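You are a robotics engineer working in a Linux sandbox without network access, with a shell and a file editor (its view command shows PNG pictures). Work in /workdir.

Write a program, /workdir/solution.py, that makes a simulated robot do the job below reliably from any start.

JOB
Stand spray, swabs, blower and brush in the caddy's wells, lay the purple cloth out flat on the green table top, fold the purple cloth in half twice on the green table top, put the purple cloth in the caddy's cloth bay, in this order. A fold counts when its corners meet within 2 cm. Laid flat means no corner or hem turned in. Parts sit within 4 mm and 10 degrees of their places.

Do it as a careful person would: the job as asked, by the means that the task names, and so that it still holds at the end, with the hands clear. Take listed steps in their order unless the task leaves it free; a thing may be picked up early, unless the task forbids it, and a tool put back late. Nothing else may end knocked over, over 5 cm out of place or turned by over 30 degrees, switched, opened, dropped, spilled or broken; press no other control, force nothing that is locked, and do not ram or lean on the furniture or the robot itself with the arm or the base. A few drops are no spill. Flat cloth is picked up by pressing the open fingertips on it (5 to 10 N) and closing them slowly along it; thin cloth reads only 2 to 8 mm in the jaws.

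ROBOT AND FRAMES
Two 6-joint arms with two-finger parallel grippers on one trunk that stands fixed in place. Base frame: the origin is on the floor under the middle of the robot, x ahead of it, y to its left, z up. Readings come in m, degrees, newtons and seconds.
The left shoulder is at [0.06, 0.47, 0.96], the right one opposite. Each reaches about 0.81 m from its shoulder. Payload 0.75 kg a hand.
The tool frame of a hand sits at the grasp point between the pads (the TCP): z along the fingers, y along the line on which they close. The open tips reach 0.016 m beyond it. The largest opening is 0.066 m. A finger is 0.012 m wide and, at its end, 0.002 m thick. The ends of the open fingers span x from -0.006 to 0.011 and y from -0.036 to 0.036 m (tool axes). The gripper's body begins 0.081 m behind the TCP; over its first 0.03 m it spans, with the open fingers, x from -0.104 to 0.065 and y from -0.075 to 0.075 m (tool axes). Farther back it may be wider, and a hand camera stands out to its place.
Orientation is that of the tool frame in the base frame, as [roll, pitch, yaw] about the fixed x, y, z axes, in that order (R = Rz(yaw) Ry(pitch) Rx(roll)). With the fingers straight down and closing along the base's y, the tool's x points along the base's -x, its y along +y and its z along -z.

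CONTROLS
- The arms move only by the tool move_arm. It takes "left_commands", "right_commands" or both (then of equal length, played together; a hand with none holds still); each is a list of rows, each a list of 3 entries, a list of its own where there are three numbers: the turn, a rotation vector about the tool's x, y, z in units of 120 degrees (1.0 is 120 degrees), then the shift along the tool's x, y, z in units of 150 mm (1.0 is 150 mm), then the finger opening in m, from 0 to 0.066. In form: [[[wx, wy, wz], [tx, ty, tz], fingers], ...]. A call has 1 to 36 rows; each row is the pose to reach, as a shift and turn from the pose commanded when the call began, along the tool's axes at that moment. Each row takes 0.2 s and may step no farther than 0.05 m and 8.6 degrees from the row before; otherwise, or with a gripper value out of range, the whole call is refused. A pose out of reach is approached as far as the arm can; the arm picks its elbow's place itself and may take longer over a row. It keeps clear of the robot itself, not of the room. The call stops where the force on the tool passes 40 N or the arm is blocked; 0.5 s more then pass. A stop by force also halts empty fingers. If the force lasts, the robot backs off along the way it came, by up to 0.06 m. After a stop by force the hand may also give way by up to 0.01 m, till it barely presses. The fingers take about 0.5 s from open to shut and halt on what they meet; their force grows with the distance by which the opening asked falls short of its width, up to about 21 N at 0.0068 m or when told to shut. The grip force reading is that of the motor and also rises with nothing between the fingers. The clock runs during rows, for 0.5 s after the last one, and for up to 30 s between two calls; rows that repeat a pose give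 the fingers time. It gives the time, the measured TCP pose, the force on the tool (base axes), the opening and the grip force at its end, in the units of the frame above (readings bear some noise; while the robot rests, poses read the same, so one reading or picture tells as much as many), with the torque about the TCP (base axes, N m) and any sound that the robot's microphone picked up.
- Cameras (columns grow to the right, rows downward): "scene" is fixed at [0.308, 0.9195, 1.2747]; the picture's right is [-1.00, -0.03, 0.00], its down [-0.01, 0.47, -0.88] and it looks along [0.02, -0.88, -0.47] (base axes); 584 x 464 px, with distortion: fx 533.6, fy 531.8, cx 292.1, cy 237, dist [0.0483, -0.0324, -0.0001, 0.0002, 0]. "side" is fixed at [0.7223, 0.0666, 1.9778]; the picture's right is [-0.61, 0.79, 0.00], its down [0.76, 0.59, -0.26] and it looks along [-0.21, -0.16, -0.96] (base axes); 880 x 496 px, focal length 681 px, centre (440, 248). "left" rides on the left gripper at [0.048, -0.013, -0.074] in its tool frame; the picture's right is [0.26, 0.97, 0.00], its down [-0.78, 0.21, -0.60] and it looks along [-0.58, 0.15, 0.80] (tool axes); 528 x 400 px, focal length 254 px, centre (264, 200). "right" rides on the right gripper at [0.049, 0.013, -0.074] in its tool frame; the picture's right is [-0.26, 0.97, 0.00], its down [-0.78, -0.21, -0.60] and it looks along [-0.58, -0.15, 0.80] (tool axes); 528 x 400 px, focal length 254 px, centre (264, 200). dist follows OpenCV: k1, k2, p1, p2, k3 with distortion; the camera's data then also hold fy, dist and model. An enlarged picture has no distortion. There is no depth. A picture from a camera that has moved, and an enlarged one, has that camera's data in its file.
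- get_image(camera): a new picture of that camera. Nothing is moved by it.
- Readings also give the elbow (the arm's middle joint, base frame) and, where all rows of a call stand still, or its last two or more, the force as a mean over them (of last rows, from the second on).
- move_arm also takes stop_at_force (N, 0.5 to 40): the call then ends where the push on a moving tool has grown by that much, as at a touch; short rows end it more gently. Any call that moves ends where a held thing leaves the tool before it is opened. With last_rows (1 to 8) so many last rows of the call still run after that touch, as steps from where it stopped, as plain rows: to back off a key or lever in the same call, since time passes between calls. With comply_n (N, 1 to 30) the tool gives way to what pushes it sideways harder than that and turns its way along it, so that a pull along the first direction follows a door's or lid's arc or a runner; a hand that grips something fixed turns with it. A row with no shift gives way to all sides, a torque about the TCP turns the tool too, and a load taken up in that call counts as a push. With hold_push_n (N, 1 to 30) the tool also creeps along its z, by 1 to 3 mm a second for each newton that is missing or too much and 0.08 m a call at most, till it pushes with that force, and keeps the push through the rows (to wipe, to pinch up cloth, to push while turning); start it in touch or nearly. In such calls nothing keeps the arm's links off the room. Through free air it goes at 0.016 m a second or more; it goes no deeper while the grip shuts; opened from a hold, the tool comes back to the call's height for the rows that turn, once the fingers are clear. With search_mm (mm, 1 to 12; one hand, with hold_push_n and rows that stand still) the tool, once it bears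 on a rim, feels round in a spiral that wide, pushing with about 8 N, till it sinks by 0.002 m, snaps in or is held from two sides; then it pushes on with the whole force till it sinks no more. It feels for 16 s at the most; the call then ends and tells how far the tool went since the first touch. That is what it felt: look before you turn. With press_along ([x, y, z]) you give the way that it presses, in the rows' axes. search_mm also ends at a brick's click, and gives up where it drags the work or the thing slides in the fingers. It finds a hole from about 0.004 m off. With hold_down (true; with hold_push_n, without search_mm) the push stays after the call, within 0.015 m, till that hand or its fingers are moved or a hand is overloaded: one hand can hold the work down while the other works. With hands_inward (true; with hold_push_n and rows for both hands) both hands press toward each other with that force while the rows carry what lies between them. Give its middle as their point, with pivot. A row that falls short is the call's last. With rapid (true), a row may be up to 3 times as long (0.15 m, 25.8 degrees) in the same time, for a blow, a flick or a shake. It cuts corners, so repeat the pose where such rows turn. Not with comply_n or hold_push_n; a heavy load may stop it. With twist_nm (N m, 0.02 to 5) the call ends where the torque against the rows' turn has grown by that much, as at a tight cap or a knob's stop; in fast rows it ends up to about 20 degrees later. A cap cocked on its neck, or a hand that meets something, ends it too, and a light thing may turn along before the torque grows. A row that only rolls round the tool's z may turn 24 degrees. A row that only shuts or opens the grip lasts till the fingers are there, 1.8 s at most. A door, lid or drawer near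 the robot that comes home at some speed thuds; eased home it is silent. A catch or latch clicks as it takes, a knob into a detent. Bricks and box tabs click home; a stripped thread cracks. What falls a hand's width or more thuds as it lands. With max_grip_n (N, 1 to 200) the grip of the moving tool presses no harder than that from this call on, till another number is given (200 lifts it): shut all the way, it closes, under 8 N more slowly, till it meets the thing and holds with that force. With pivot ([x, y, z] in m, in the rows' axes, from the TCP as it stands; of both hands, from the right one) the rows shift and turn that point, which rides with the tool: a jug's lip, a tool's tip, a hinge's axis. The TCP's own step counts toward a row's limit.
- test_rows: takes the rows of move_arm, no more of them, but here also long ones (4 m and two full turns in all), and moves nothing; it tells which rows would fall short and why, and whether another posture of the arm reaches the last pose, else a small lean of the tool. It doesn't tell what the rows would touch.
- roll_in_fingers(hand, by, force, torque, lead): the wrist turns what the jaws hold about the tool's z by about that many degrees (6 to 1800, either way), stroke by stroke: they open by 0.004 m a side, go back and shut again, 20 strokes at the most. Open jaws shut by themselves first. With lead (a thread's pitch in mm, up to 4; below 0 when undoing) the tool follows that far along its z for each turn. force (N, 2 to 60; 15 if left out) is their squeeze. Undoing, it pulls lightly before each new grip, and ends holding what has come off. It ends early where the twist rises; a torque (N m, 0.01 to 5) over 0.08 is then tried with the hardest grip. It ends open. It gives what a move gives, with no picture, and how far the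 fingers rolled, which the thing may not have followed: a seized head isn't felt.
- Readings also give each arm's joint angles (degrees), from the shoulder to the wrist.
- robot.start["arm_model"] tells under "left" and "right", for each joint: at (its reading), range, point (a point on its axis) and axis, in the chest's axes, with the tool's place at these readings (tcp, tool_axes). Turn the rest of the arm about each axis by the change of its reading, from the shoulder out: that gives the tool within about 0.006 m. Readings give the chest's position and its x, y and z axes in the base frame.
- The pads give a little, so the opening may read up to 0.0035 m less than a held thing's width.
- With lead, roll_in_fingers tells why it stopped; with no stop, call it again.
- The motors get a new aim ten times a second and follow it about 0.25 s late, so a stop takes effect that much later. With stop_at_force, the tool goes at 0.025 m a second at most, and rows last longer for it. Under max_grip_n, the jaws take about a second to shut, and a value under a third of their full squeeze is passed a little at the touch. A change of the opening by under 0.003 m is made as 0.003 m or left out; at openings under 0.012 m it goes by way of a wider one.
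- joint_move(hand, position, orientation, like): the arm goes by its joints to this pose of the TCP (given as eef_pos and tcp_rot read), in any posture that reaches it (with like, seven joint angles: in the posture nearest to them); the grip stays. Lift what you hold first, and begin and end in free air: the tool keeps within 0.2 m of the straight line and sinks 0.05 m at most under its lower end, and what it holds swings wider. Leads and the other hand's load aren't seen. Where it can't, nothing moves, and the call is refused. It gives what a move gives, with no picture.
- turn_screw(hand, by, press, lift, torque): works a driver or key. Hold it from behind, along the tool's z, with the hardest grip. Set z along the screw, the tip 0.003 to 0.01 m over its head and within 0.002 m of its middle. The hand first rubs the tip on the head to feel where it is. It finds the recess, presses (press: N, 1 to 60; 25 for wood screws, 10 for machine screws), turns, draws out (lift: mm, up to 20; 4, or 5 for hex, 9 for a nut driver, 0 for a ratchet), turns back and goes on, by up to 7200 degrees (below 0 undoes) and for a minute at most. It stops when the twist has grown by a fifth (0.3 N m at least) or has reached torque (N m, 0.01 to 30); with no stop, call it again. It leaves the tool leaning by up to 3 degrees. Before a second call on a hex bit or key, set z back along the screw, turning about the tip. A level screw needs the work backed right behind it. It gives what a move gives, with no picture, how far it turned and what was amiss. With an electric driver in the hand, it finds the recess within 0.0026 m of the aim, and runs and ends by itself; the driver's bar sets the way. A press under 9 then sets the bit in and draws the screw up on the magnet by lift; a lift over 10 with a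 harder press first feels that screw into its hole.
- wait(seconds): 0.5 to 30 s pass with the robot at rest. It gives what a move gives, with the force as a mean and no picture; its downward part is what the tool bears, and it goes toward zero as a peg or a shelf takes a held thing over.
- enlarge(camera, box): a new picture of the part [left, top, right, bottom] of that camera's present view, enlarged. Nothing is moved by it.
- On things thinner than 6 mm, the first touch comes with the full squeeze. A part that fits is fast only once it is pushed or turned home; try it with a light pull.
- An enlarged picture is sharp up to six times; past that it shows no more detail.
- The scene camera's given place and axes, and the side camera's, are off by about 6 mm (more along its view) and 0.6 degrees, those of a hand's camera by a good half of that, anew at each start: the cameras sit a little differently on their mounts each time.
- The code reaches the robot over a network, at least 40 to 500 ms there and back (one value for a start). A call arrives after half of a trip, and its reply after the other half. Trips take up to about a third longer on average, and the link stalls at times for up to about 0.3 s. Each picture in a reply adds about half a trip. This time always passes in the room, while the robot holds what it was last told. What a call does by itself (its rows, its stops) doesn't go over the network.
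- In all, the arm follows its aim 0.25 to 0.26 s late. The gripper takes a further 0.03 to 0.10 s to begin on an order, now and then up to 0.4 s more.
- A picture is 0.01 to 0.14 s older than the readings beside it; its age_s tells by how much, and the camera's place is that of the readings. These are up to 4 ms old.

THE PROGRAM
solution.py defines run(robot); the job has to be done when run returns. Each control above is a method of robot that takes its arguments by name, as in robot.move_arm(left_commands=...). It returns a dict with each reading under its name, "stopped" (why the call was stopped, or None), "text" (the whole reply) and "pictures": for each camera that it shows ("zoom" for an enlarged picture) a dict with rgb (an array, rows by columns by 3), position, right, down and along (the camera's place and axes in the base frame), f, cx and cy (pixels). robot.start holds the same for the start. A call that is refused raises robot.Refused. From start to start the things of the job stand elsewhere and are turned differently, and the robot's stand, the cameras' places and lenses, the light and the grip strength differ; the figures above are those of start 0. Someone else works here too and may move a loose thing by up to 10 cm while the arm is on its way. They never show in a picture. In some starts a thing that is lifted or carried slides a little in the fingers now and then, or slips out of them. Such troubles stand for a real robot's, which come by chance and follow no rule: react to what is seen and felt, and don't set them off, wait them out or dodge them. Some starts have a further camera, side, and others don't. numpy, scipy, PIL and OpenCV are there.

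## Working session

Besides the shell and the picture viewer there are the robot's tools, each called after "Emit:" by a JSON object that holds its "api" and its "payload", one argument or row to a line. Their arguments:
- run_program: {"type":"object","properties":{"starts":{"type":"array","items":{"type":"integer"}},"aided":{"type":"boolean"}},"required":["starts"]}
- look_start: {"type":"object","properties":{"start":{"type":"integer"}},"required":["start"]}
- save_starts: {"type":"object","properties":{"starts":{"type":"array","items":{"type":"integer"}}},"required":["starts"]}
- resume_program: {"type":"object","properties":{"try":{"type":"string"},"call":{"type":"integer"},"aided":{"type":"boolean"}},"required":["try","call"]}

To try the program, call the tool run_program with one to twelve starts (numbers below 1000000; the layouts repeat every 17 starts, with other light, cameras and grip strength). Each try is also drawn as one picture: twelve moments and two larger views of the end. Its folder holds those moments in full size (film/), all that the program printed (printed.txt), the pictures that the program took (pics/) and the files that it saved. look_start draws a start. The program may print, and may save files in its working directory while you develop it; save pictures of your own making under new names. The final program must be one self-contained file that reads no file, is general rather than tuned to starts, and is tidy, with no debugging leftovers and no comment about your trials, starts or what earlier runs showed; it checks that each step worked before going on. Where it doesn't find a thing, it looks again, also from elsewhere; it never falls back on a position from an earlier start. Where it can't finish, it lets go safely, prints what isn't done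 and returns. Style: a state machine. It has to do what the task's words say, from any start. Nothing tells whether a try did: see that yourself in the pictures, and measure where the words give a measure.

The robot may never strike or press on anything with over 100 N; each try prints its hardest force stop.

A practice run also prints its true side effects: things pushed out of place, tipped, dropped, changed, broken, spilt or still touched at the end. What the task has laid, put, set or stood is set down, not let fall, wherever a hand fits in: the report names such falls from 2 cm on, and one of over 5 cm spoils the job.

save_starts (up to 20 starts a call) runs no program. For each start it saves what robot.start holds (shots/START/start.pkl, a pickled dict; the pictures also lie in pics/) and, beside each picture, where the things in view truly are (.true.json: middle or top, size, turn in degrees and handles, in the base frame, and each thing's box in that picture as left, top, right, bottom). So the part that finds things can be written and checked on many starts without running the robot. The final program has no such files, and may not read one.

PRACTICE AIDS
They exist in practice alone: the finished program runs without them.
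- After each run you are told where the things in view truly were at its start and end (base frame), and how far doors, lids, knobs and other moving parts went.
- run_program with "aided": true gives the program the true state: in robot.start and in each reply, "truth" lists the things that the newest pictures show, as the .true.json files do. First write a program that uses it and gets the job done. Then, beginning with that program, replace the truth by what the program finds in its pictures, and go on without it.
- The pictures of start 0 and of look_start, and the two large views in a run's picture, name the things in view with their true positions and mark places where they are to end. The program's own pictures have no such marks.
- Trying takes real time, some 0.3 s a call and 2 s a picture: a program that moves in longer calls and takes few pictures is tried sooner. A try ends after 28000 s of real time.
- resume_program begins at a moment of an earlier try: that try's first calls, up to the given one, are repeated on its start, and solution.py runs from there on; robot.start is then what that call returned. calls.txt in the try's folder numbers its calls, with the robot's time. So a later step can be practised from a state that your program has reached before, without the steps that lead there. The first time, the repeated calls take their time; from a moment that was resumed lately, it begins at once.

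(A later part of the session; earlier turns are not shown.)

```bash
cd /workdir && cat src/g_spread.py src/h_fold.py src/z_job.py src/dev.py
```

```text
# ------------------------------------------------------------------ laying the cloth out flat

class Spreader:
    """Opens the cloth by hanging it from two corners and laying it down, then smooths it."""

    def __init__(self, hands):
        self.hands, self.site, self.arms = hands, hands.site, hands.arms
        self.moved = None       # where a corner has just been brought for the left hand

    @property
    def home(self):
        """Where the cloth's near left corner belongs: by the table's near edge, clear of the caddy."""
        caddy = self.site.caddy.pose.p[1] - Caddy.HALF[1]
        return np.array([max(self.site.table.low[0] + 0.022, Site.STAND_X + 0.075), caddy - 0.05])

    def choose_pair(self, cloth):
        """Two points of the outline, for the left and the right hand, that most likely are the ends of one hem."""
        points = {tuple(c.tip): c for c in cloth.corners if c.quality > 0.1}
        for way in range(0, 360, 20):
            corner = cloth.extreme(direction(way))
            if all(norm(corner.tip - tip) > 0.02 for tip in points):
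                points[tuple(corner.tip)] = corner
        hull = cloth.outline[::10]
        longest = np.linalg.norm(hull[:, None] - hull, axis=2).max()
        shoulder, options = self.arms["left"].shoulder[:2], []
        for a, b in itertools.permutations(points.values(), 2):
            length, between = norm(a.tip - b.tip), cloth.stretch_between(a.tip, b.tip)
            if not 0.09 < length < CLOTH_SIDE + 0.03 or len(between) > len(cloth.outline) / 2:
                continue
            hem = np.sum(cloth.blur[between] < 0.003) * 0.001 if len(between) < 350 else 0.0
            score = a.quality + b.quality + 2 * (hem / CLOTH_SIDE) ** 2 + 4 * min(length, 0.17)
            score += 0.4 * sum(norm(c.tip - cloth.middle) for c in (a, b)) / longest * 2
            if length > 0.82 * longest and hem < 0.7 * length:
                score -= 2
            left, right = sorted((a, b), key=lambda corner: norm(corner.tip - shoulder))
            score -= 4 * max(norm(left.tip - shoulder) - 0.68, 0)
            if self.moved is not None and norm(left.tip - self.moved) < 0.05:
                score += 2
            options.append((score, left, right))
        return [option[1:] for option in sorted(options, key=lambda option: -option[0])]

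    def plan_pinches(self, left, right):
        """Poses in which the hands take two corners and can then bring them in line; or None."""
        line = heading(right.tip - left.tip)
        choices = [[(cost, pose) for cost, pose in itertools.islice(self.hands.pinches(hand, corner, line, 45), 24)
                    if self.turns_freely(hand, pose, wrap(-90 - line))] for hand, corner in zip(HANDS, (left, right))]
        pairs = sorted(itertools.product(*choices), key=lambda pair: pair[0][0] + pair[1][0])
        return next(((a, b) for (_, a), (_, b) in pairs if self.hands.apart(a.shifted(0.02 * UP), b)), None)

    def turns_freely(self, hand, pose, by):
        """Whether the wrist can turn by so much on the way to where the cloth is laid."""
        arm, yaw = self.arms[hand], lean_and_yaw(pose.R)[1]
        yaw = arm.bearing(pose.tip) + wrap(yaw - arm.bearing(pose.tip)) + by
        side = self.home - (0, 0.28 * (hand == "right"))
        return all(abs(yaw - arm.bearing(side + (x, 0))) < 155 for x in (0.04, 0.3))

    def bring_to_left(self, cloth, corner):
        """The right hand takes a corner to where the left can pinch it."""
        hands, goal = self.hands, self.home + (0.05, -0.02)
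        inward = unit(cloth.middle - goal)
        for _, pose in hands.pinches("right", corner, heading(corner.inward)):
            yaw = lean_and_yaw(pose.R)[1]
            end_yaw = yaw + wrap(heading(inward) - heading(corner.inward))
            start, end = pose.tip[:2], goal + norm(pose.tip[:2] - corner.tip) * inward
            bearing = self.arms["right"].bearing(start)
            R = hands.level("right", [end], end_yaw)
            if R is not None and abs(wrap(yaw - bearing) + end_yaw - yaw) < 150:
                break
        else:
            raise Trouble("the right hand cannot fetch the cloth")
        hands.pinch("right", pose, corner.inward)
        height = TABLE_Z + min(0.1, 0.03 + 0.4 * norm(end - start))
        self.site.move("right", hands.aloft("right", at(start, height), yaw),
                       hands.aloft("right", at(end + 0.07 * inward, height), end_yaw),
                       tip_pose(at(end, TABLE_Z + 0.02), R), tip_pose(at(end, TABLE_Z + 0.009), R), step=0.03)
        hands.unpinch("right")
        self.moved = goal

    def hang(self, left, right, poses):
        """Lifts the cloth by two corners and stretches it. Returns the hands' yaws and their distance."""
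        hands = self.hands
        self.site.travel("right", hands.aloft("right", at(self.home + (0.1, -0.33), TABLE_Z + 0.25), 0))
        for hand, corner, pose in zip(HANDS, (left, right), poses):
            hands.pinch(hand, pose, corner.inward)
        a, b = (self.arms[hand].pose.tip[:2] for hand in HANDS)
        yaws, by = np.array([lean_and_yaw(pose.R)[1] for pose in poses]), wrap(-90 - heading(b - a))
        goal, way = self.home + (0.14, -0.02), []
        for share, height in ((0.05, 0.1), (0.3, 0.2), (0.65, 0.29), (1, 0.33)):
            tip = at(a + share * (goal - a), TABLE_Z + height)
            line = at(direction(heading(b - a) + share * by), 0) * min(norm(b - a), 0.26)
            way.append(hands.both_aloft((tip, tip + line), yaws + share * by))
        hands.together(way)
        return yaws + by, hands.stretch() - 0.004

    def lay(self, yaws, span, overturned):
        """Swings the hanging cloth out and lays it down toward the robot."""
        hands = self.hands

        def tips(x, height):
            return [at(self.home + (x, -0.015 - aside), TABLE_Z + height) for aside in (0, span)]

        ends = [[tip_pose(tip, R) for R in hands.levels(hand, [tip[:2]], yaw)]
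                for hand, tip, yaw in zip(HANDS, tips(0.045, 0.012), yaws)]
        end = next((pair for pair in itertools.product(*ends) if hands.apart(*pair)), None)
        pressed = end is not None and not overturned
        end = end or hands.both_aloft(tips(0.045, 0.02), yaws)
        hands.together([hands.both_aloft(tips(0.15, 0.33), yaws)], rest=5)
        DEV.snap("hang", "scene")  # DEV
        hands.together([hands.both_aloft(tips(x, height), yaws) for x, height in
                        ((0.22, 0.33), (0.29, 0.32), (0.29, 0.28), (0.22, 0.2), (0.14, 0.12), (0.08, 0.06))],
                       step=0.14, rapid=True)
        hands.together([[pose.shifted(0.015 * UP) for pose in end], end])
        DEV.snap("laid")  # DEV
        if pressed:
            for hand in HANDS:
                hands.unpinch(hand, (1, 0))
        else:
            self.site.rig.set_fingers(dict.fromkeys(HANDS, 0.02), rows=2)
            for hand in HANDS:
                hands.rise(hand, 0.08)
        hands.middle, self.moved = self.home + (0.15, -0.15), None
        return [pose.tip[:2] for pose in end]

    def open_out(self, cloth):
        """One step toward an open cloth: fetches a corner for the left hand, or hangs and lays the cloth."""
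        for left, right in self.choose_pair(cloth)[:6]:
            poses = self.plan_pinches(left, right)
            DEV.show("   pair", DEV.which(self.site, left), DEV.which(self.site, right), poses is not None)  # DEV
            if poses:
                along, across = right.tip - left.tip, cloth.middle - left.tip
                overturned = along[0] * across[1] - along[1] * across[0] < 0
                yaws, span = self.hang(left, right, poses)
                return self.lay(yaws, span, overturned), overturned
            if norm(left.tip - self.home) > 0.11:
                return self.bring_to_left(cloth, left)
        raise Trouble("no two corners of the cloth can be taken")
# ------------------------------------------------------------------ folding the cloth

class Folder:
    """Folds the cloth: lifts it by its middle line, so that the halves hang alike, and draws it onto the table."""

    INSET = 0.016       # from a hem to the middle of the fingers
    DESCENT = ((0.2, 0.165), (0.16, 0.125), (0.1, 0.08), (0.04, 0.035), (0.0, 0.014))   # way left, and height

    def __init__(self, spreader):
        self.spreader, self.hands, self.site, self.arms = spreader, spreader.hands, spreader.site, spreader.arms

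    def take(self, left, right, line):
        """Pinches both ends of a line across the cloth, with wrists that can turn it to the heading `line`."""
        hands, along = self.hands, unit(right - left)
        by, choices = wrap(line - heading(along)), []
        for hand, place in zip(HANDS, (left + self.INSET * along, right - self.INSET * along)):
            wrists = {yaw: wrap(yaw - self.arms[hand].bearing(place)) for yaw in heading(along) + np.array([0, 180])}
            choices.append([(1 - R[2, 2] ** 2 + (wrist / 300) ** 2, tip_pose(at(place, TABLE_Z), R))
                            for yaw, wrist in wrists.items() if abs(wrist + by) < 140
                            for R in hands.levels(hand, [place], yaw)])
        pairs = sorted(itertools.product(*choices), key=lambda pair: pair[0][0] + pair[1][0])
        poses = next(((a, b) for (_, a), (_, b) in pairs if hands.apart(a.shifted(0.02 * UP), b)), None)
        if poses is None:
            raise Trouble("the hands cannot both get to the middle of the cloth")
        self.site.travel("right", hands.aloft("right", at(right + 0.2 * along, TABLE_Z + 0.2), lean_and_yaw(poses[1].R)[1]))
        for hand, pose, inward in zip(HANDS, poses, (along, -along)):
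            hands.pinch(hand, pose, inward)

    def draw_down(self, goal, line, way):
        """Lifts what the hands hold, and draws it `way` onto the table until the left hand is at the goal."""
        hands = self.hands
        a, b = (self.arms[hand].pose.tip[:2] for hand in HANDS)
        yaws, by = np.array([lean_and_yaw(self.arms[hand].pose.R)[1] for hand in HANDS]), wrap(line - heading(b - a))
        first, last = (a + b) / 2, goal + norm(b - a) / 2 * direction(line)

        def pair(middle, share, height):
            half = norm(b - a) / 2 * direction(heading(b - a) + share * by)
            return hands.both_aloft([at(middle + side * half, TABLE_Z + height) for side in (-1, 1)], yaws + share * by)

        start = last - self.DESCENT[0][0] * way
        hands.together([pair(first, 0, 0.08), pair(first, 0, 0.175)])
        DEV.snap("up", "scene"); ws(self.site)  # DEV
        hands.together([pair(first + share * (start - first), share, 0.175) for share in (0.25, 0.5, 0.75, 1)], rest=3)
        DEV.snap("hang", "scene")  # DEV
        hands.together([pair(last - left * way, 1, height) for left, height in self.DESCENT])
        DEV.snap("down")  # DEV
        self.site.rig.set_fingers(dict.fromkeys(HANDS, 0.02), rows=2)
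        self.site.rig.follow({hand: [arm.drawn_in(self.site.rig.aimed(hand).shifted(0.08 * UP))]
                              for hand, arm in self.arms.items()}, step=0.025)
        hands.middle = last - 0.075 * way
# ------------------------------------------------------------------ the job

class Job:
    """The state machine. Each state is a method that returns the next state, or None at the end."""

    def __init__(self, robot):
        self.site = Site(Rig(robot))
        self.stocker = Stocker(self.site)
        self.name = self.near = None    # the thing that is being put away, and where it was last
        self.visits = collections.Counter()

    def count(self, what, limit):
        """Gives up when the same thing has been tried too often."""
        self.visits[what] += 1
        if self.visits[what] > limit:
            raise GiveUp(f"too many tries to {what}")

    def run(self, state):
        while state:
            DEV.show(state.__name__, self.name, "call", DEV.calls, "t", DEV.time)  # DEV
            try:
                state = state()
            except Trouble as trouble:
                print("trouble:", trouble)
                state = self.recover

    def survey(self):
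        self.site.survey()
        self.stocker.take_stock()
        return self.next_thing

    def next_thing(self):
        self.name = next((name for name in SHAPES if name not in self.stocker.seated), None)
        if self.name is None:
            return self.cloth
        self.near = None
        return self.pick if self.name in self.site.things else self.seek

    def seek(self):
        self.count(f"find the {self.name}", 8)
        self.stocker.seek(self.name, self.near)
        return self.pick

    def pick(self):
        self.count(f"pick up the {self.name}", 9)
        thing = self.site.things[self.name]
        self.near = thing.along(0.04)
        hand, grasp = self.stocker.plan_pick(thing)
        DEV.show("   grasp", hand, "yaw %.0f lean %.0f" % (lean_and_yaw(grasp.R)[1], np.degrees(norm(lean_and_yaw(grasp.R)[0]))))  # DEV
        return self.seat if self.stocker.pick(hand, self.name, grasp) else self.seek

    def seat(self):
        stocker = self.stocker
        for _ in range(2):
            goal = stocker.fit_to_seat(stocker.hand, stocker.held)
            if goal is None:
                break
            stocker.carry(goal)
            if stocker.seat():
                stocker.let_go()
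                return self.check_seat
        return self.set_aside

    def check_seat(self):
        stocker, well = self.stocker, self.site.caddy.well(self.name)
        if stocker.is_seated(self.name, self.site.look("left")) or stocker.is_seated(self.name, stocker.glance(well)):
            stocker.seated.append(self.name)
            return self.next_thing
        self.near = well
        return self.seek

    def set_aside(self):
        """Puts the held thing down where it can be taken with a better grasp."""
        stocker = self.stocker
        near = self.site.arms[stocker.hand].pose.p
        goal = (stocker.fit_to_stand(stocker.hand, stocker.held, near)
                or stocker.fit_to_lay(stocker.hand, stocker.held, near))
        if goal is None:
            raise GiveUp(f"there is no place to put the {self.name} down")
        self.near = goal.p
        stocker.set_down(goal)
        return self.seek

    def recover(self):
        """After a stop or a loss: goes on from what the hand now holds."""
        self.count("recover", 25)
        stocker = self.stocker
        if self.site.table is None:
            return self.survey
        if stocker.hand and self.site.arms[stocker.hand].width > 0.003:
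            stocker.feel_and_see()
            stocker.lift(0.06)
            return self.seat
        if stocker.hand:
            self.near = self.site.arms[stocker.hand].pose.p
            stocker.hand = stocker.held = None
        for hand, arm in self.site.arms.items():
            if arm.pose.tip[2] < Site.SAFE_Z - 0.02:
                self.site.rig.go(hand, arm.drawn_in(stocker.backed_off(self.site.rig.aimed(hand), 0.12)), step=0.025)
        return self.seek

    def cloth(self):
        self.site.park("left")
        DEV.keep("state", dev_state(self.site))  # DEV
        return None
import pickle as _pickle, base64 as _b64, zlib as _zlib
np.set_printoptions(precision=4, suppress=True, linewidth=220)
class _Dev:
    def __init__(s): s.calls=0; s.time=0; s.truth={}; s.n=0; s.log=[]; s.t=0
    def attach(s, robot):
        s.robot=robot; s.fixed=None
        for t in robot.start.get('truth',[]): s.truth[t['name']]=t
    def show(s,*a): print(*a, flush=True)
    def snap(s, tag, cam='side', centre=None, half=0.33):
        p=s.fixed.get(cam)
        if p is None: return
        v=View(dict(p,rgb=np.zeros((1,1,3),'u1'))); H,W=p['shape']
        c=np.array(centre if centre is not None else s.centre)
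        q=v.project(np.array([c+[a*half*.75,b*half*.75,z] for a in(-1,1) for b in(-1,1) for z in ((0,) if cam=='side' else (0,.3))]))
        lo=np.clip(q.min(0),0,[W,H]); hi=np.clip(q.max(0),0,[W,H])
        r=s.robot.enlarge(camera=cam,box=[int(lo[0]),int(lo[1]),int(hi[0]),int(hi[1])])
        for t in r.get('truth',[]): s.truth[t['name']]=t
        z=View(r['pictures']['zoom']); im=z.rgb
        if cam=='side':
            g=np.linspace(half,-half,440); im=z.sample(im,np.stack(np.broadcast_arrays(c[0]+g[:,None],c[1]+g[None],.745),-1))
        else: im=cv2.resize(im,(556,440))
        s.save(tag,im)
        t=s.truth.get('purple cloth')
        if t and 'truth' in r: print('  snap',s.n-1,tag,np.array(t['own_corners']).tolist(),t['lies_open'],t['top_z'],{k:v for k,v in t.items() if k not in('name','centre','corners','top_z','own_corners','lies_open','box')})
    def save(s,tag,im):
        cv2.imwrite('d%03d_%s.png'%(s.n,tag),np.clip(im,0,255).astype('u1')[...,::-1] if im.ndim==3 else np.clip(im,0,255).astype('u1')); s.n+=1
    def view(s,tag,v,**extra):
        d=dict(png=cv2.imencode('.png',v.rgb)[1],p=v.pose.p,R=v.pose.R,f=v.f,centre=v.centre,hidden=np.packbits(v.hidden),truth=dict(s.truth),**extra)
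        if hasattr(v,'hand'): d.update(hp=v.hand.p,hR=v.hand.R,q=v.q,width=v.width,arm=v.arm.name,rp=v.read.p,rR=v.read.R,balance=getattr(v,'balance',None))
        s.t+=1; s.keep('v%03d_%s'%(s.t,tag),d)
    def keep(s,name,obj):
        open(name+'.pkl','wb').write(_pickle.dumps(obj))
DEV=_Dev()
def dev_state(site):
    st=site.rig.robot.start if not hasattr(site,'start0') else site.start0
    st0={k:v for k,v in st.items() if k not in('pictures','text')}; st0['pictures']={c:dict({k:v for k,v in p.items() if k!='rgb'},shape=p['rgb'].shape[:2] if 'shape' not in p else p['shape'],rgb=np.zeros((1,1,3),'u1')) for c,p in st['pictures'].items()}
    return dict(start=st0,errors={h:a.errors for h,a in site.arms.items()},caddy=site.caddy.place,table=(site.table.low,site.table.high),fingers={h:np.packbits(m) for h,m in site.fingers.items()},balance=site.balance)
def dev_site(robot):
    """A surveyed Site: from the embedded state when resuming, else by surveying."""
    DEV.attach(robot)
    if STATE is None or robot.start.get('time_s',1)==0:
        DEV.fixed={c:dict({k:v for k,v in p.items() if k!='rgb'},shape=p['rgb'].shape[:2]) for c,p in robot.start['pictures'].items()}
        site=Site(Rig(robot)); site.survey(); DEV.keep('state',dev_state(site))
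    else:
        here=np.array(robot.get_image(camera='scene')['pictures']['scene']['position']); now=robot.start
        S=min(_pickle.loads(_zlib.decompress(_b64.b64decode(STATE))),key=lambda S:norm(S['start']['pictures']['scene']['position']-here))
        for h in HANDS: S['start']['pictures'][h]['rgb']=np.zeros((400,528,3),'u1')
        class _R: start=S['start']
        rig=Rig(_R); rig.robot=robot
        if 'left_eef_pos' not in now: now=robot.wait(seconds=.5)
        rig.note(now); site=Site(rig); site.start0=S['start']; DEV.fixed=S['start']['pictures']
        for h,a in rig.arms.items():
            a.errors=S['errors'][h]; a.aim=a.read; a.opening=OPEN if a.width>.06 else (0.0 if now[h+'_finger_force']>3 or a.width<.008 else a.width)
            site.fingers[h]=np.unpackbits(S['fingers'][h])[:400*528].reshape(400,528)>0
        site.balance=S.get('balance',site.balance); site.caddy=Caddy(*S['caddy']); site.table=Table.__new__(Table); site.table.low,site.table.high=S['table']; DEV.keep('state',S)
    DEV.centre=np.array([(site.table.low[0]+site.table.high[0])/2-.03,site.caddy.pose.p[1]-.44,.74])
    return site
def load_view(path):
    d=_pickle.load(open(path,'rb')); v=View.__new__(View); v.rgb=cv2.imdecode(d['png'],1); v.pose=Pose(d['p'],d['R']); v.f=d['f']; v.centre=d['centre']
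    H,W=v.rgb.shape[:2]; v.hidden=np.unpackbits(d['hidden'])[:H*W].reshape(H,W)>0; v.d=d
    v.balance=d.get('balance'); v.paints=None
    if 'hp' in d: v.hand=Pose(d['hp'],d['hR']); v.q=d['q']; v.width=d['width']; v.read=Pose(d['rp'],d['rR'])
    return v
def dev_foot(tag,fp,site=None,marks=(),size=440):
    im=np.clip(np.where(fp.seen[0][...,None],fp.pictures[0],np.where(fp.seen[-1][...,None],fp.pictures[-1],fp.pictures[len(fp.pictures)//2]))*1.25,0,255).astype('u1').copy()
    px=lambda p:tuple(np.round((np.asarray(p)[:2]-fp.origin)/fp.cell).astype(int))
    if fp.found:
        for p,b in list(zip(fp.outline,fp.blur))[::2]: cv2.circle(im,px(p),1,(255,255,255) if b<.003 else (255,128,0) if b<.006 else (255,0,0),-1)
    if site is not None and 'purple cloth' in DEV.truth:
        for p in DEV.mine(site,DEV.truth['purple cloth']['own_corners']): cv2.circle(im,px(p),5,(255,255,0),1)
    for a,b in marks: cv2.arrowedLine(im,px(a),px(b),(0,255,255),2,tipLength=.1)
    im=np.ascontiguousarray(im.transpose(1,0,2)[::-1,::-1]); n=im.shape[0]
    for c in (fp.corners if fp.found else []):
        q=n-1-np.array(px(c.tip))[::-1]; cv2.putText(im,'%d'%(c.quality*100),tuple(int(t) for t in q-[6,4]),0,.5,(255,40,40),2 if c.quality>.2 else 1)
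    DEV.save(tag,cv2.resize(im,(size,size),interpolation=cv2.INTER_AREA))
def _mine(site,p):
    if 'yellow cleaning caddy' in DEV.truth: c=DEV.truth['yellow cleaning caddy']['centre']
    else: c=np.round((site.caddy.place[:2]-[0,.04])/.05)*.05+[0,.04]
    return site.caddy.pose.point(np.array(p)-[c[0],c[1],.74])
DEV.mine=_mine; DEV.foot=dev_foot
TN={'spray':'blue spray bottle','swabs':'white swab pot','blower':'red dust blower','brush':'dusting brush'}
class Spy:
    def __init__(s,r): s.r=r; s.start=r.start; s.Refused=r.Refused; s.n=0
    def __getattr__(s,n):
        f=getattr(s.r,n)
        def g(**k):
            o=f(**k); s.n+=1; DEV.calls=s.n
            if isinstance(o,dict):
                for t in o.get('truth',[]) or []: DEV.truth[t['name']]=t
                DEV.time=o.get('time_s',getattr(DEV,'time',0))
                snd=[l for l in o.get('text','').splitlines() if 'sound' in l or 'heard' in l]
                if o.get('stopped') or snd: print('   !!',n,str(o.get('stopped'))[:110],snd)
            return o
        return g
def _things(site,names):
    o=[]
    for n in names:
        t=DEV.truth.get(TN[n]); th=site.things[n]
        o.append('%s %.2f %s'%(n,th.fit,((th.along(th.shape.height/2)-DEV.mine(site,t['centre']))*1e3).round().astype(int) if t else th.foot.round(3)))
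    print('   notice',' | '.join(o))
def _offset(n):
    t=DEV.truth.get(TN[n]); c=DEV.truth.get('yellow cleaning caddy')
    if not t or not c: return ''
    w=Caddy(*c['centre'][:2],np.radians(c['yaw']+90)).well(n)
    return 'true %s %s'%(((np.array(t['centre'])-[0,0,SHAPES[n].height/2]-w)*1e3).round().astype(int),t['tilt'])
DEV.things=_things; DEV.offset=_offset

def _scanned(site,fp,views,tag='scan'):
    for v in views: DEV.view(tag,v,caddy=site.caddy.place,table=(site.table.low,site.table.high))
    t=DEV.truth.get('purple cloth'); DEV.foot(tag,fp,site)
    if not fp.found: print('   scan: nothing'); return
    print('   %s d%03d area %.2f'%(tag,DEV.n-1,fp.area/CLOTH_SIDE**2),'' if fp.whole else 'PART',*([] if not t else ['open',t['lies_open'],(DEV.mine(site,t['own_corners'])*1e3-[0,0,740]).round().astype(int).tolist()]))
def _which(site,c):
    t=DEV.truth.get('purple cloth')
    if not t: return 'q%.2f'%c.quality
    d=np.linalg.norm(DEV.mine(site,t['own_corners'])[:,:2]-c.tip,axis=1); return '#%d+%d q%.2f'%(d.argmin(),d.min()*1e3,c.quality)
DEV.scanned=_scanned; DEV.which=_which
```

```bash
cd /workdir && cat src/c_survey.py; cat exp/common.py exp/p2.py exp/p3.py exp/r.py exp/i3.py exp/e14.py; cat build.py
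```

```text
# ------------------------------------------------------------------ getting to know the place

# points on the outside of a gripper, tool frame
HAND_BODY = np.array([[x, y, z] for x, y, z in
                      [(0.065, 0.0, -0.075), (0.03, 0.075, -0.081), (0.03, -0.075, -0.081), (-0.04, 0.075, -0.081),
                       (-0.04, -0.075, -0.081), (-0.104, 0.03, -0.081), (-0.104, -0.03, -0.081),
                       (-0.14, 0.03, -0.14), (-0.14, -0.03, -0.14), (-0.11, 0.0, -0.2), (0.04, 0.0, -0.14),
                       (0.04, 0.0, -0.2)]])


@functools.lru_cache(64)
def hand_skin(opening):
    """Points all over the fingers and the lower side of a gripper, tool frame."""
    back = np.linspace(0, 0.097, 9)
    fingers = [np.c_[x, side * y, 0.016 - back] for side in (-1, 1)
               for x in (-0.006 - 0.15 * back, 0.011 + 0.15 * back)
               for y in (opening / 2 + 0 * back, opening / 2 + 0.003 + 0.36 * back)]
    rail = [(x, y, -0.081) for x in np.linspace(-0.04, 0.03, 5) for y in np.linspace(-0.075, 0.075, 11)]
    bracket = [(x, y, -0.081) for x in np.linspace(-0.104, -0.055, 4) for y in np.linspace(-0.03, 0.03, 5)]
    camera = [(x, y, -0.068) for x in (0.04, 0.055, 0.068) for y in np.linspace(-0.036, 0.036, 5)]
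    return np.concatenate(fingers + [rail, bracket, camera, HAND_BODY])


class Site:
    """What is known of the place, and the free moves within it."""

    SAFE_Z = TABLE_Z + 0.19
    STAND_X, STAND_Z = 0.18, 0.833      # the front and the top of the plate that the arms stand on

    def __init__(self, rig):
        self.rig, self.arms = rig, rig.arms
        self.caddy = self.table = None
        self.plain = {hand: View(rig.start["pictures"][hand]) for hand in HANDS}
        self.fingers = {}
        self.views = []
        self.things = {}
        self.balance = {hand: np.ones(3, np.float32) for hand in HANDS}

    def look(self, hand, around=None):
        """A picture from the hand, enlarged to the given points if there are any."""
        arm = self.arms[hand]
        box = None
        if around is not None:
            pixels = self.plain[hand].placed(arm.camera(arm.q, arm.read @ arm.mount)).project(around)
            size = np.array(self.plain[hand].rgb.shape[1::-1])
            half = np.clip((np.ptp(pixels, axis=0) / size).max(), 0.2, 1.0) * size / 2
            middle = np.clip((pixels.min(0) + pixels.max(0)) / 2, half, size - half)
            box = np.r_[middle - half, middle + half]
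        view = self.rig.look(hand, box)
        view.balance = self.balance[hand]
        if hand in self.fingers:
            fingers = np.uint8(self.fingers[hand])
            if view.width < OPEN - 0.003:
                cv2.fillConvexPoly(fingers, cv2.convexHull(cv2.findNonZero(fingers)), 1)
            scale = view.f / self.plain[hand].f
            shift = view.centre - scale * self.plain[hand].centre
            view.hidden = cv2.warpAffine(fingers, np.c_[scale * np.eye(2), shift],
                                         view.rgb.shape[1::-1], flags=cv2.INTER_NEAREST) > 0
        return view

    def clear_of_walls(self, pose, gap=0.015):
        body = pose.point(HAND_BODY)
        if self.table is None:
            return body[:, 0].max() < self.caddy.pose.p[0] + 0.22
        return body[:, 0].max() < self.table.high[0] - gap and body[:, 1].min() > self.table.low[1] + gap

    def clear_of_stand(self, pose, gap=0.01):
        body = pose.point(hand_skin(OPEN))
        return bool(np.all((body[:, 0] > self.STAND_X + gap) | (body[:, 2] > self.STAND_Z + gap)))

    def allows(self, hand, *poses):
        return all(self.clear_of_walls(p) and self.clear_of_stand(p) and self.arms[hand].reaches(p) for p in poses)

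    def room(self, points, but=None):
        """How far the points keep from the caddy and from the things."""
        local = self.caddy.pose.local(points)
        tray = np.linalg.norm(np.maximum(abs(local) - [*Caddy.HALF, Caddy.INSERT_Z], 0), axis=1).min()
        return min([tray] + [thing.gap(points) for name, thing in self.things.items() if name != but])

    def move(self, hand, *poses, **options):
        stopped = self.rig.go(hand, *poses, **options)
        if stopped:
            raise Trouble(f"the {hand} hand was stopped on its way ({stopped})")
        arm = self.arms[hand]
        if norm(arm.read.p - arm.aim.p) > 0.035:
            arm.aim = arm.read
            raise Trouble(f"the {hand} hand did not get where it was sent")

    def travel(self, hand, pose, opening=None, height=SAFE_Z, step=0.045):
        """Goes to the pose, by way of a safe height."""
        arm, here = self.arms[hand], self.rig.aimed(hand)
        way = []
        if norm(here.tip[:2] - pose.tip[:2]) > 0.03:
            for end in (here, pose):
                if end.tip[2] < height - 0.01:
                    way.append(arm.drawn_in(end.shifted(UP * (height - end.tip[2]))))
        self.move(hand, *way, pose, opening=opening, step=step)

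    def park(self, hand):
        tip = [0.33, 0.44 * np.sign(self.arms[hand].shoulder[1]), TABLE_Z + 0.3]
        if norm(self.arms[hand].pose.tip - tip) > 0.03:
            self.travel(hand, tip_pose(tip, hand_axes(0)), opening=OPEN)

    def use(self, hand):
        """Gets the other hand out of this one's way."""
        self.park("left" if hand == "right" else "right")

    def viewpoint(self, hand, target, yaw, lean, distance):
        """A pose from which the hand's camera shows the target beyond the fingertips."""
        axes = hand_axes(yaw, lean)
        line = unit([-0.3, 0.0, 1.0])
        return Pose(target - axes @ (self.arms[hand].mount.p + distance * line), axes)

    def survey(self):
        """Finds caddy and table, and learns from the caddy how far off the arms' readings are."""
        self.caddy = self.find_caddy()
        sightings, corners = [], {}
        for hand in HANDS:
            self.use(hand)
            views = []
            for pose in self.caddy_viewpoints(hand):
                self.travel(hand, pose)
                views.append(self.look(hand))
            fingers = finger_pixels(views)
            self.fingers[hand] = ndimage.binary_dilation(fingers, iterations=3)
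            corners[hand] = (views[0], finger_corners(self.arms[hand], views[0], fingers))
            green = np.median(np.concatenate([view.rgb[is_green(view.rgb)] for view in views]), axis=0)
            self.balance[hand] = np.float32(TABLE_TINT / green)
            for view in views:
                view.hidden, view.balance = self.fingers[hand], self.balance[hand]
            if hand == "left":
                self.caddy = Caddy.search(views) or self.caddy
            fits = [fit for fit in (self.caddy.align(v, Caddy.WELLS) for v in views) if fit]
            if len(fits) < 4:
                raise Trouble(f"the {hand} camera did not see the caddy well")
            sightings += fits
            self.views += views
        self.caddy = calibrate(self.arms, self.caddy, sightings, corners)
        self.refresh_views()
        fits = [fit for fit in (self.caddy.align(v, Caddy.WELLS, rough=False) for v in self.views) if fit]
        self.caddy = calibrate(self.arms, self.caddy, fits, corners)
        self.refresh_views()
        DEV.show("calib", len(sightings), len(fits), self.caddy.place)  # DEV
        DEV.show("calib miss", np.array([np.median(abs(m(v.placed(v.arm.camera(v.q, v.read)), self.caddy))) for v, m in fits]))  # DEV
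        for tip, yaw in (([0.3, -0.25, 0.36], 10), ([0.3, -0.38, 0.36], -40)):
            self.travel("right", tip_pose(np.add(tip, UP * TABLE_Z), hand_axes(yaw)))
            self.views.append(self.look("right"))
        self.table = Table(self.views, self.caddy)
        [DEV.view("survey", v) for v in self.views]  # DEV
        DEV.show("table", self.table.low, self.table.high)  # DEV

    def refresh_views(self):
        for view in self.views:
            view.pose = view.arm.camera(view.q, view.read)

    def find_caddy(self):
        caddy = Caddy.search(list(self.plain.values()))
        if caddy is None:
            for hand in HANDS:
                self.park(hand)
            height, width = self.rig.start["pictures"]["scene"]["rgb"].shape[:2]
            caddy = Caddy.search([self.rig.look("scene", (0, 0, width, height))])
        if caddy is None:
            raise Trouble("the caddy was not found")
        return caddy

    def caddy_viewpoints(self, hand):
        """Poses from which the hand sees the caddy, as different from each other as they can be."""
        arm, poses = self.arms[hand], []
        target = self.caddy.pose.p
        for swing in range(-80, 81, 20):
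            for lean in (-15, 0, 15, 30, 45):
                for distance in (0.29, 0.35, 0.42, 0.5):
                    pose = self.viewpoint(hand, target, arm.bearing(target) + swing, lean, distance)
                    if (pose.tip[2] > self.SAFE_Z - 0.02 and pose.p[0] > 0.27 and abs(pose.p[1]) < 0.4
                            and pose.p[1] * np.sign(arm.shoulder[1]) > -0.12 and self.allows(hand, pose)):
                        poses.append(pose)
        if len(poses) < 5:
            raise Trouble(f"the {hand} hand cannot get a view of the caddy")
        angles = np.array([arm.solve(pose) for pose in poses]) * [2, 2, 2, 1.5, 1.5, 0.7]
        chosen = [int(np.argmax(np.linalg.norm(angles - angles.mean(0), axis=1)))]
        while len(chosen) < min(8, len(poses)):
            chosen.append(int(np.linalg.norm(angles[:, None] - angles[chosen], axis=2).min(1).argmax()))
        return [poses[i] for i in sorted(chosen)]
def tcorners(site): return DEV.mine(site,DEV.truth['purple cloth']['own_corners'])
def best_axes(site,hand,tips,inward=None,leans=(0,10,20,30,40,46),both=True):
    arm=site.arms[hand]; b=arm.bearing(tips[0])
    for lean in leans:
        yaws=[b] if inward is None else sorted([inward,inward+180][:1+both],key=lambda y:abs(wrap(y-b)))
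        for yaw in yaws:
            for sg in (1,-1):
                R=hand_axes(yaw,lean*sg)
                if all(site.allows(hand,tip_pose(at(t,TABLE_Z-.005),R),tip_pose(at(t,TABLE_Z+.05),R)) for t in tips) and (R@(HAND_BODY-TIP).T)[2].min()>.012: return R
    raise Trouble('no axes')
def pinch(site,hand,xy,R,w=0.025,push=6,rows=2,tag=None,lift=.035):
    rig=site.rig; arm=site.arms[hand]
    above=tip_pose(at(xy,TABLE_Z+.05),R); site.travel(hand,above,opening=w,height=TABLE_Z+.12)
    low=tip_pose(at(xy,TABLE_Z+.008),R); rig.go(hand,low,step=.02); rig.settle(hand,low)
    r=rig.send({hand:[(arm.aim,w)]*5},hold_push_n=push,press_along=(-UP@arm.aim.R).tolist()); t0=arm.pose.tip
    if tag: DEV.save(tag+'_pre',rig.look(hand).rgb)
    r=rig.set_fingers({hand:0},rows=rows,hold_push_n=push,press_along=(-UP@arm.aim.R).tolist()); t1=arm.pose.tip
    rig.go(hand,rig.aimed(hand).shifted(UP*lift),step=.02); arm.aim=arm.read
    print('pinch',hand,'off',((t0-low.tip)*1000).round(),((t1-low.tip)*1000).round(),((arm.pose.tip-low.tip)*1000).round(),arm.width,arm.squeeze,rig.reply['stopped'])
    if tag: DEV.save(tag+'_post',rig.look(hand).rgb)
    return arm.squeeze>10
def overhead(site,hand,target,offset,height):
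    arm=site.arms[hand]; line=arm.mount.R@unit([0,.2,1])
    for h in np.arange(height,.25,-.04):
        eye=at(target[:2]+offset*h,TABLE_Z+h); look=unit(at(target,TABLE_Z)-eye)
        for sp in (150,120,90,-90,-120,-150,0):
            R=hand_axes(arm.bearing(eye)+sp); d=R@line
            R=turn(unit(np.cross(d,look))*np.arccos(d@look))@R; pose=Pose(eye-R@arm.mount.p,R)
            if site.allows(hand,pose): return pose
def scan(site,mid,tag='scan',half=.27):
    views=[]
    ring=np.array([at(mid[:2]+half*direction(a),TABLE_Z) for a in range(0,360,45)])
    for a in (180,300,60):
        pose=overhead(site,'right',mid,.27*direction(a)+[-.08,0],.5)
        site.travel('right',pose,opening=OPEN); views.append(site.look('right',ring)); 
    DEV.truth.update({t['name']:t for t in site.rig.robot.wait(seconds=.5).get('truth',[])})
    for v in views: DEV.view(tag,v)
    fp=Footprint(views,mid,half); DEV.foot(tag,fp,site)
    T=tcorners(site)
    print(tag,'area %.2f'%(fp.area/.09),fp.whole,'open',DEV.truth['purple cloth']['lies_open'],T.round(3).tolist())
    for c in fp.corners:
        d=np.linalg.norm(T[:,:2]-c.tip,axis=1); c.true=d.argmin() if d.min()<.012 else None
        if c.quality>.1 or c.true is not None: print('    ',c.true,c.tip.round(3),'q%.2f a%.0f b%.1f c%.1f r%.1f u%.3f d%.1f'%(c.quality,c.angle,c.blunt*1e3,c.crooked*1e3,c.raised*1e3,c.uneven,d.min()*1e3))
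    return fp
def find(site,fp,i):
    T=tcorners(site)[i,:2]; c=min(fp.corners,key=lambda c:norm(c.tip-T))
    if norm(c.tip-T)>.015: print('corner',i,'hidden'); return Corner(T,unit(fp.middle-T),90,0)
    return c
def pull(site,c,to,inward=None,high=.04,tag=None):
    g=c.inside(.027); R=best_axes(site,'right',[g],heading(c.inward))
    if not pinch(site,'right',g,R,tag=tag): site.rig.set_fingers({'right':OPEN}); return False
    inward=c.inward if inward is None else inward
    flip=wrap(lean_and_yaw(R)[1]-heading(c.inward)); e=np.array(to)+.027*inward
    R2=best_axes(site,'right',[e],heading(inward)+flip,both=False)
    site.rig.go('right',tip_pose(at((g*2+e)/3,TABLE_Z+high),R),tip_pose(at(e,TABLE_Z+.03),R2),tip_pose(at(e,TABLE_Z+.008),R2),step=.03)
    site.rig.set_fingers({'right':.03}); site.rig.go('right',tip_pose(at(e,TABLE_Z+.08),R2))
    return True
def pinch2(H,hand,x,y,yaw,lean,gap,push,rows,plain=False):
    site=H.site; arm=site.arms[hand]; rig=site.rig
    pose=tip_pose([x,y,TABLE_Z],hand_axes(yaw,lean)); H.touch(hand,pose,gap,push); t=DEV.time; w=[]
    if plain: rig.set_fingers({hand:0},rows=rows)
    else: H.pressing(hand,[((0,0),o) for o in np.linspace(gap,0,rows+1)[1:]],push)
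    w.append((arm.width,arm.squeeze,round(DEV.time-t,1),arm.force.tolist()))
    H.rise(hand,.03); w.append((arm.width,arm.squeeze,round(arm.pose.tip[2]-TABLE_Z,3))); print(hand,gap,push,rows,plain,w)
def ws(site): print('   w',[(a.width,a.squeeze) for a in site.arms.values()])
def draw(H,way,grow=.004,snaps=()):
    """way: list of legs, each a list of (left xy, heading of line, height)"""
    site=H.site; a,b=(site.arms[h].pose.tip[:2] for h in HANDS); axes=[site.arms[h].pose.R for h in HANDS]; span=norm(b-a)+grow; l0=heading(b-a)
    def pair(p,line,h):
        if p is None: p,line=a,l0
        return H.both_aloft([at(p,TABLE_Z+h),at(p+span*direction(line),TABLE_Z+h)],[spin(line-l0)@R for R in axes])
    for i,leg in enumerate(way):
        H.together([pair(*m) for m in leg]); 
        if i<len(snaps): DEV.snap(*snaps[i]); ws(site)
def letgo(H):
    H.site.rig.set_fingers(dict.fromkeys(HANDS, 0.02), rows=2)
    H.site.rig.follow({hand: [arm.drawn_in(H.site.rig.aimed(hand).shifted(0.08 * UP))] for hand, arm in H.arms.items()}, step=0.025)
def run(robot):
    robot=Spy(robot); site=dev_site(robot); H=ClothHands(site); S=Spreader(H); F=Folder(S); rig=site.rig
    x=.472; near=site.table.low[0]+.006; print(near)
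    pinch2(H,'right',x,-.139,-90,0,.064,8,4,True)
    pinch2(H,'left',x+.003,-.024,-90,40,.064,8,4,True)
    P=lambda dx,h:(np.array([near+dx,-.03]),-90,h)
    draw(H,[[(None,0,.08),(None,0,.16)],[P(-.035,.16),P(-.035,.07)],[P(.02,.05),P(.07,.04)],[P(.14,.03),P(.17,.014)]],snaps=[('up','scene'),('edge','scene'),('on','scene')])
    letgo(H); site.park('right'); site.park('left'); DEV.snap('end',centre=[.4,-.1,.74],half=.16)
    print('END',DEV.calls)
def run(robot):
    robot=Spy(robot); DEV.attach(robot); job=Job(robot)
    try: job.run(job.survey)
    except GiveUp as e: print('GIVEUP',e)
    print('END seated',job.stocker.seated,'call',DEV.calls,'t',DEV.time)
def close(site,p,yaws,tag,lean=25,d=.17,hand='right',r=.05):
    for yaw in yaws:
        pose=site.viewpoint(hand,np.array(p),yaw,lean,d)
        if not site.allows(hand,pose): print('no view',yaw); continue
        site.travel(hand,pose,opening=OPEN,height=TABLE_Z+.1)
        ring=np.array([p+at(r*direction(a),z) for a in range(0,360,45) for z in (-.01,.02)])
        DEV.save(tag,site.look(hand,ring).rgb*1.3)
"""build.py [--final] [--state (embeds states/*.pkl)] [exp.py]: joins src/ into solution.py"""
import sys,glob,re,base64,zlib,pickle
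a=sys.argv[1:]; final='--final' in a; state=None
if '--state' in a: state=base64.b64encode(zlib.compress(pickle.dumps([pickle.load(open(f,'rb')) for f in glob.glob('/workdir/states/*.pkl')]))).decode()
exp=[x for x in a if x.endswith('.py')]
parts=[open(f).read().rstrip()+'\n' for f in sorted(glob.glob('/workdir/src/[a-z]_*.py'))]
s='\n\n'.join(parts)
if final: s=''.join(l for l in s.splitlines(True) if not l.rstrip().endswith('# DEV'))
else:
    s+='\n\nSTATE=%r\n'%state+open('/workdir/src/dev.py').read()
    for e in exp: s+='\n\n'+open(e).read()
open('/workdir/solution.py','w').write(s); compile(s,'solution.py','exec'); print('built',len(s.splitlines()),'lines')
```

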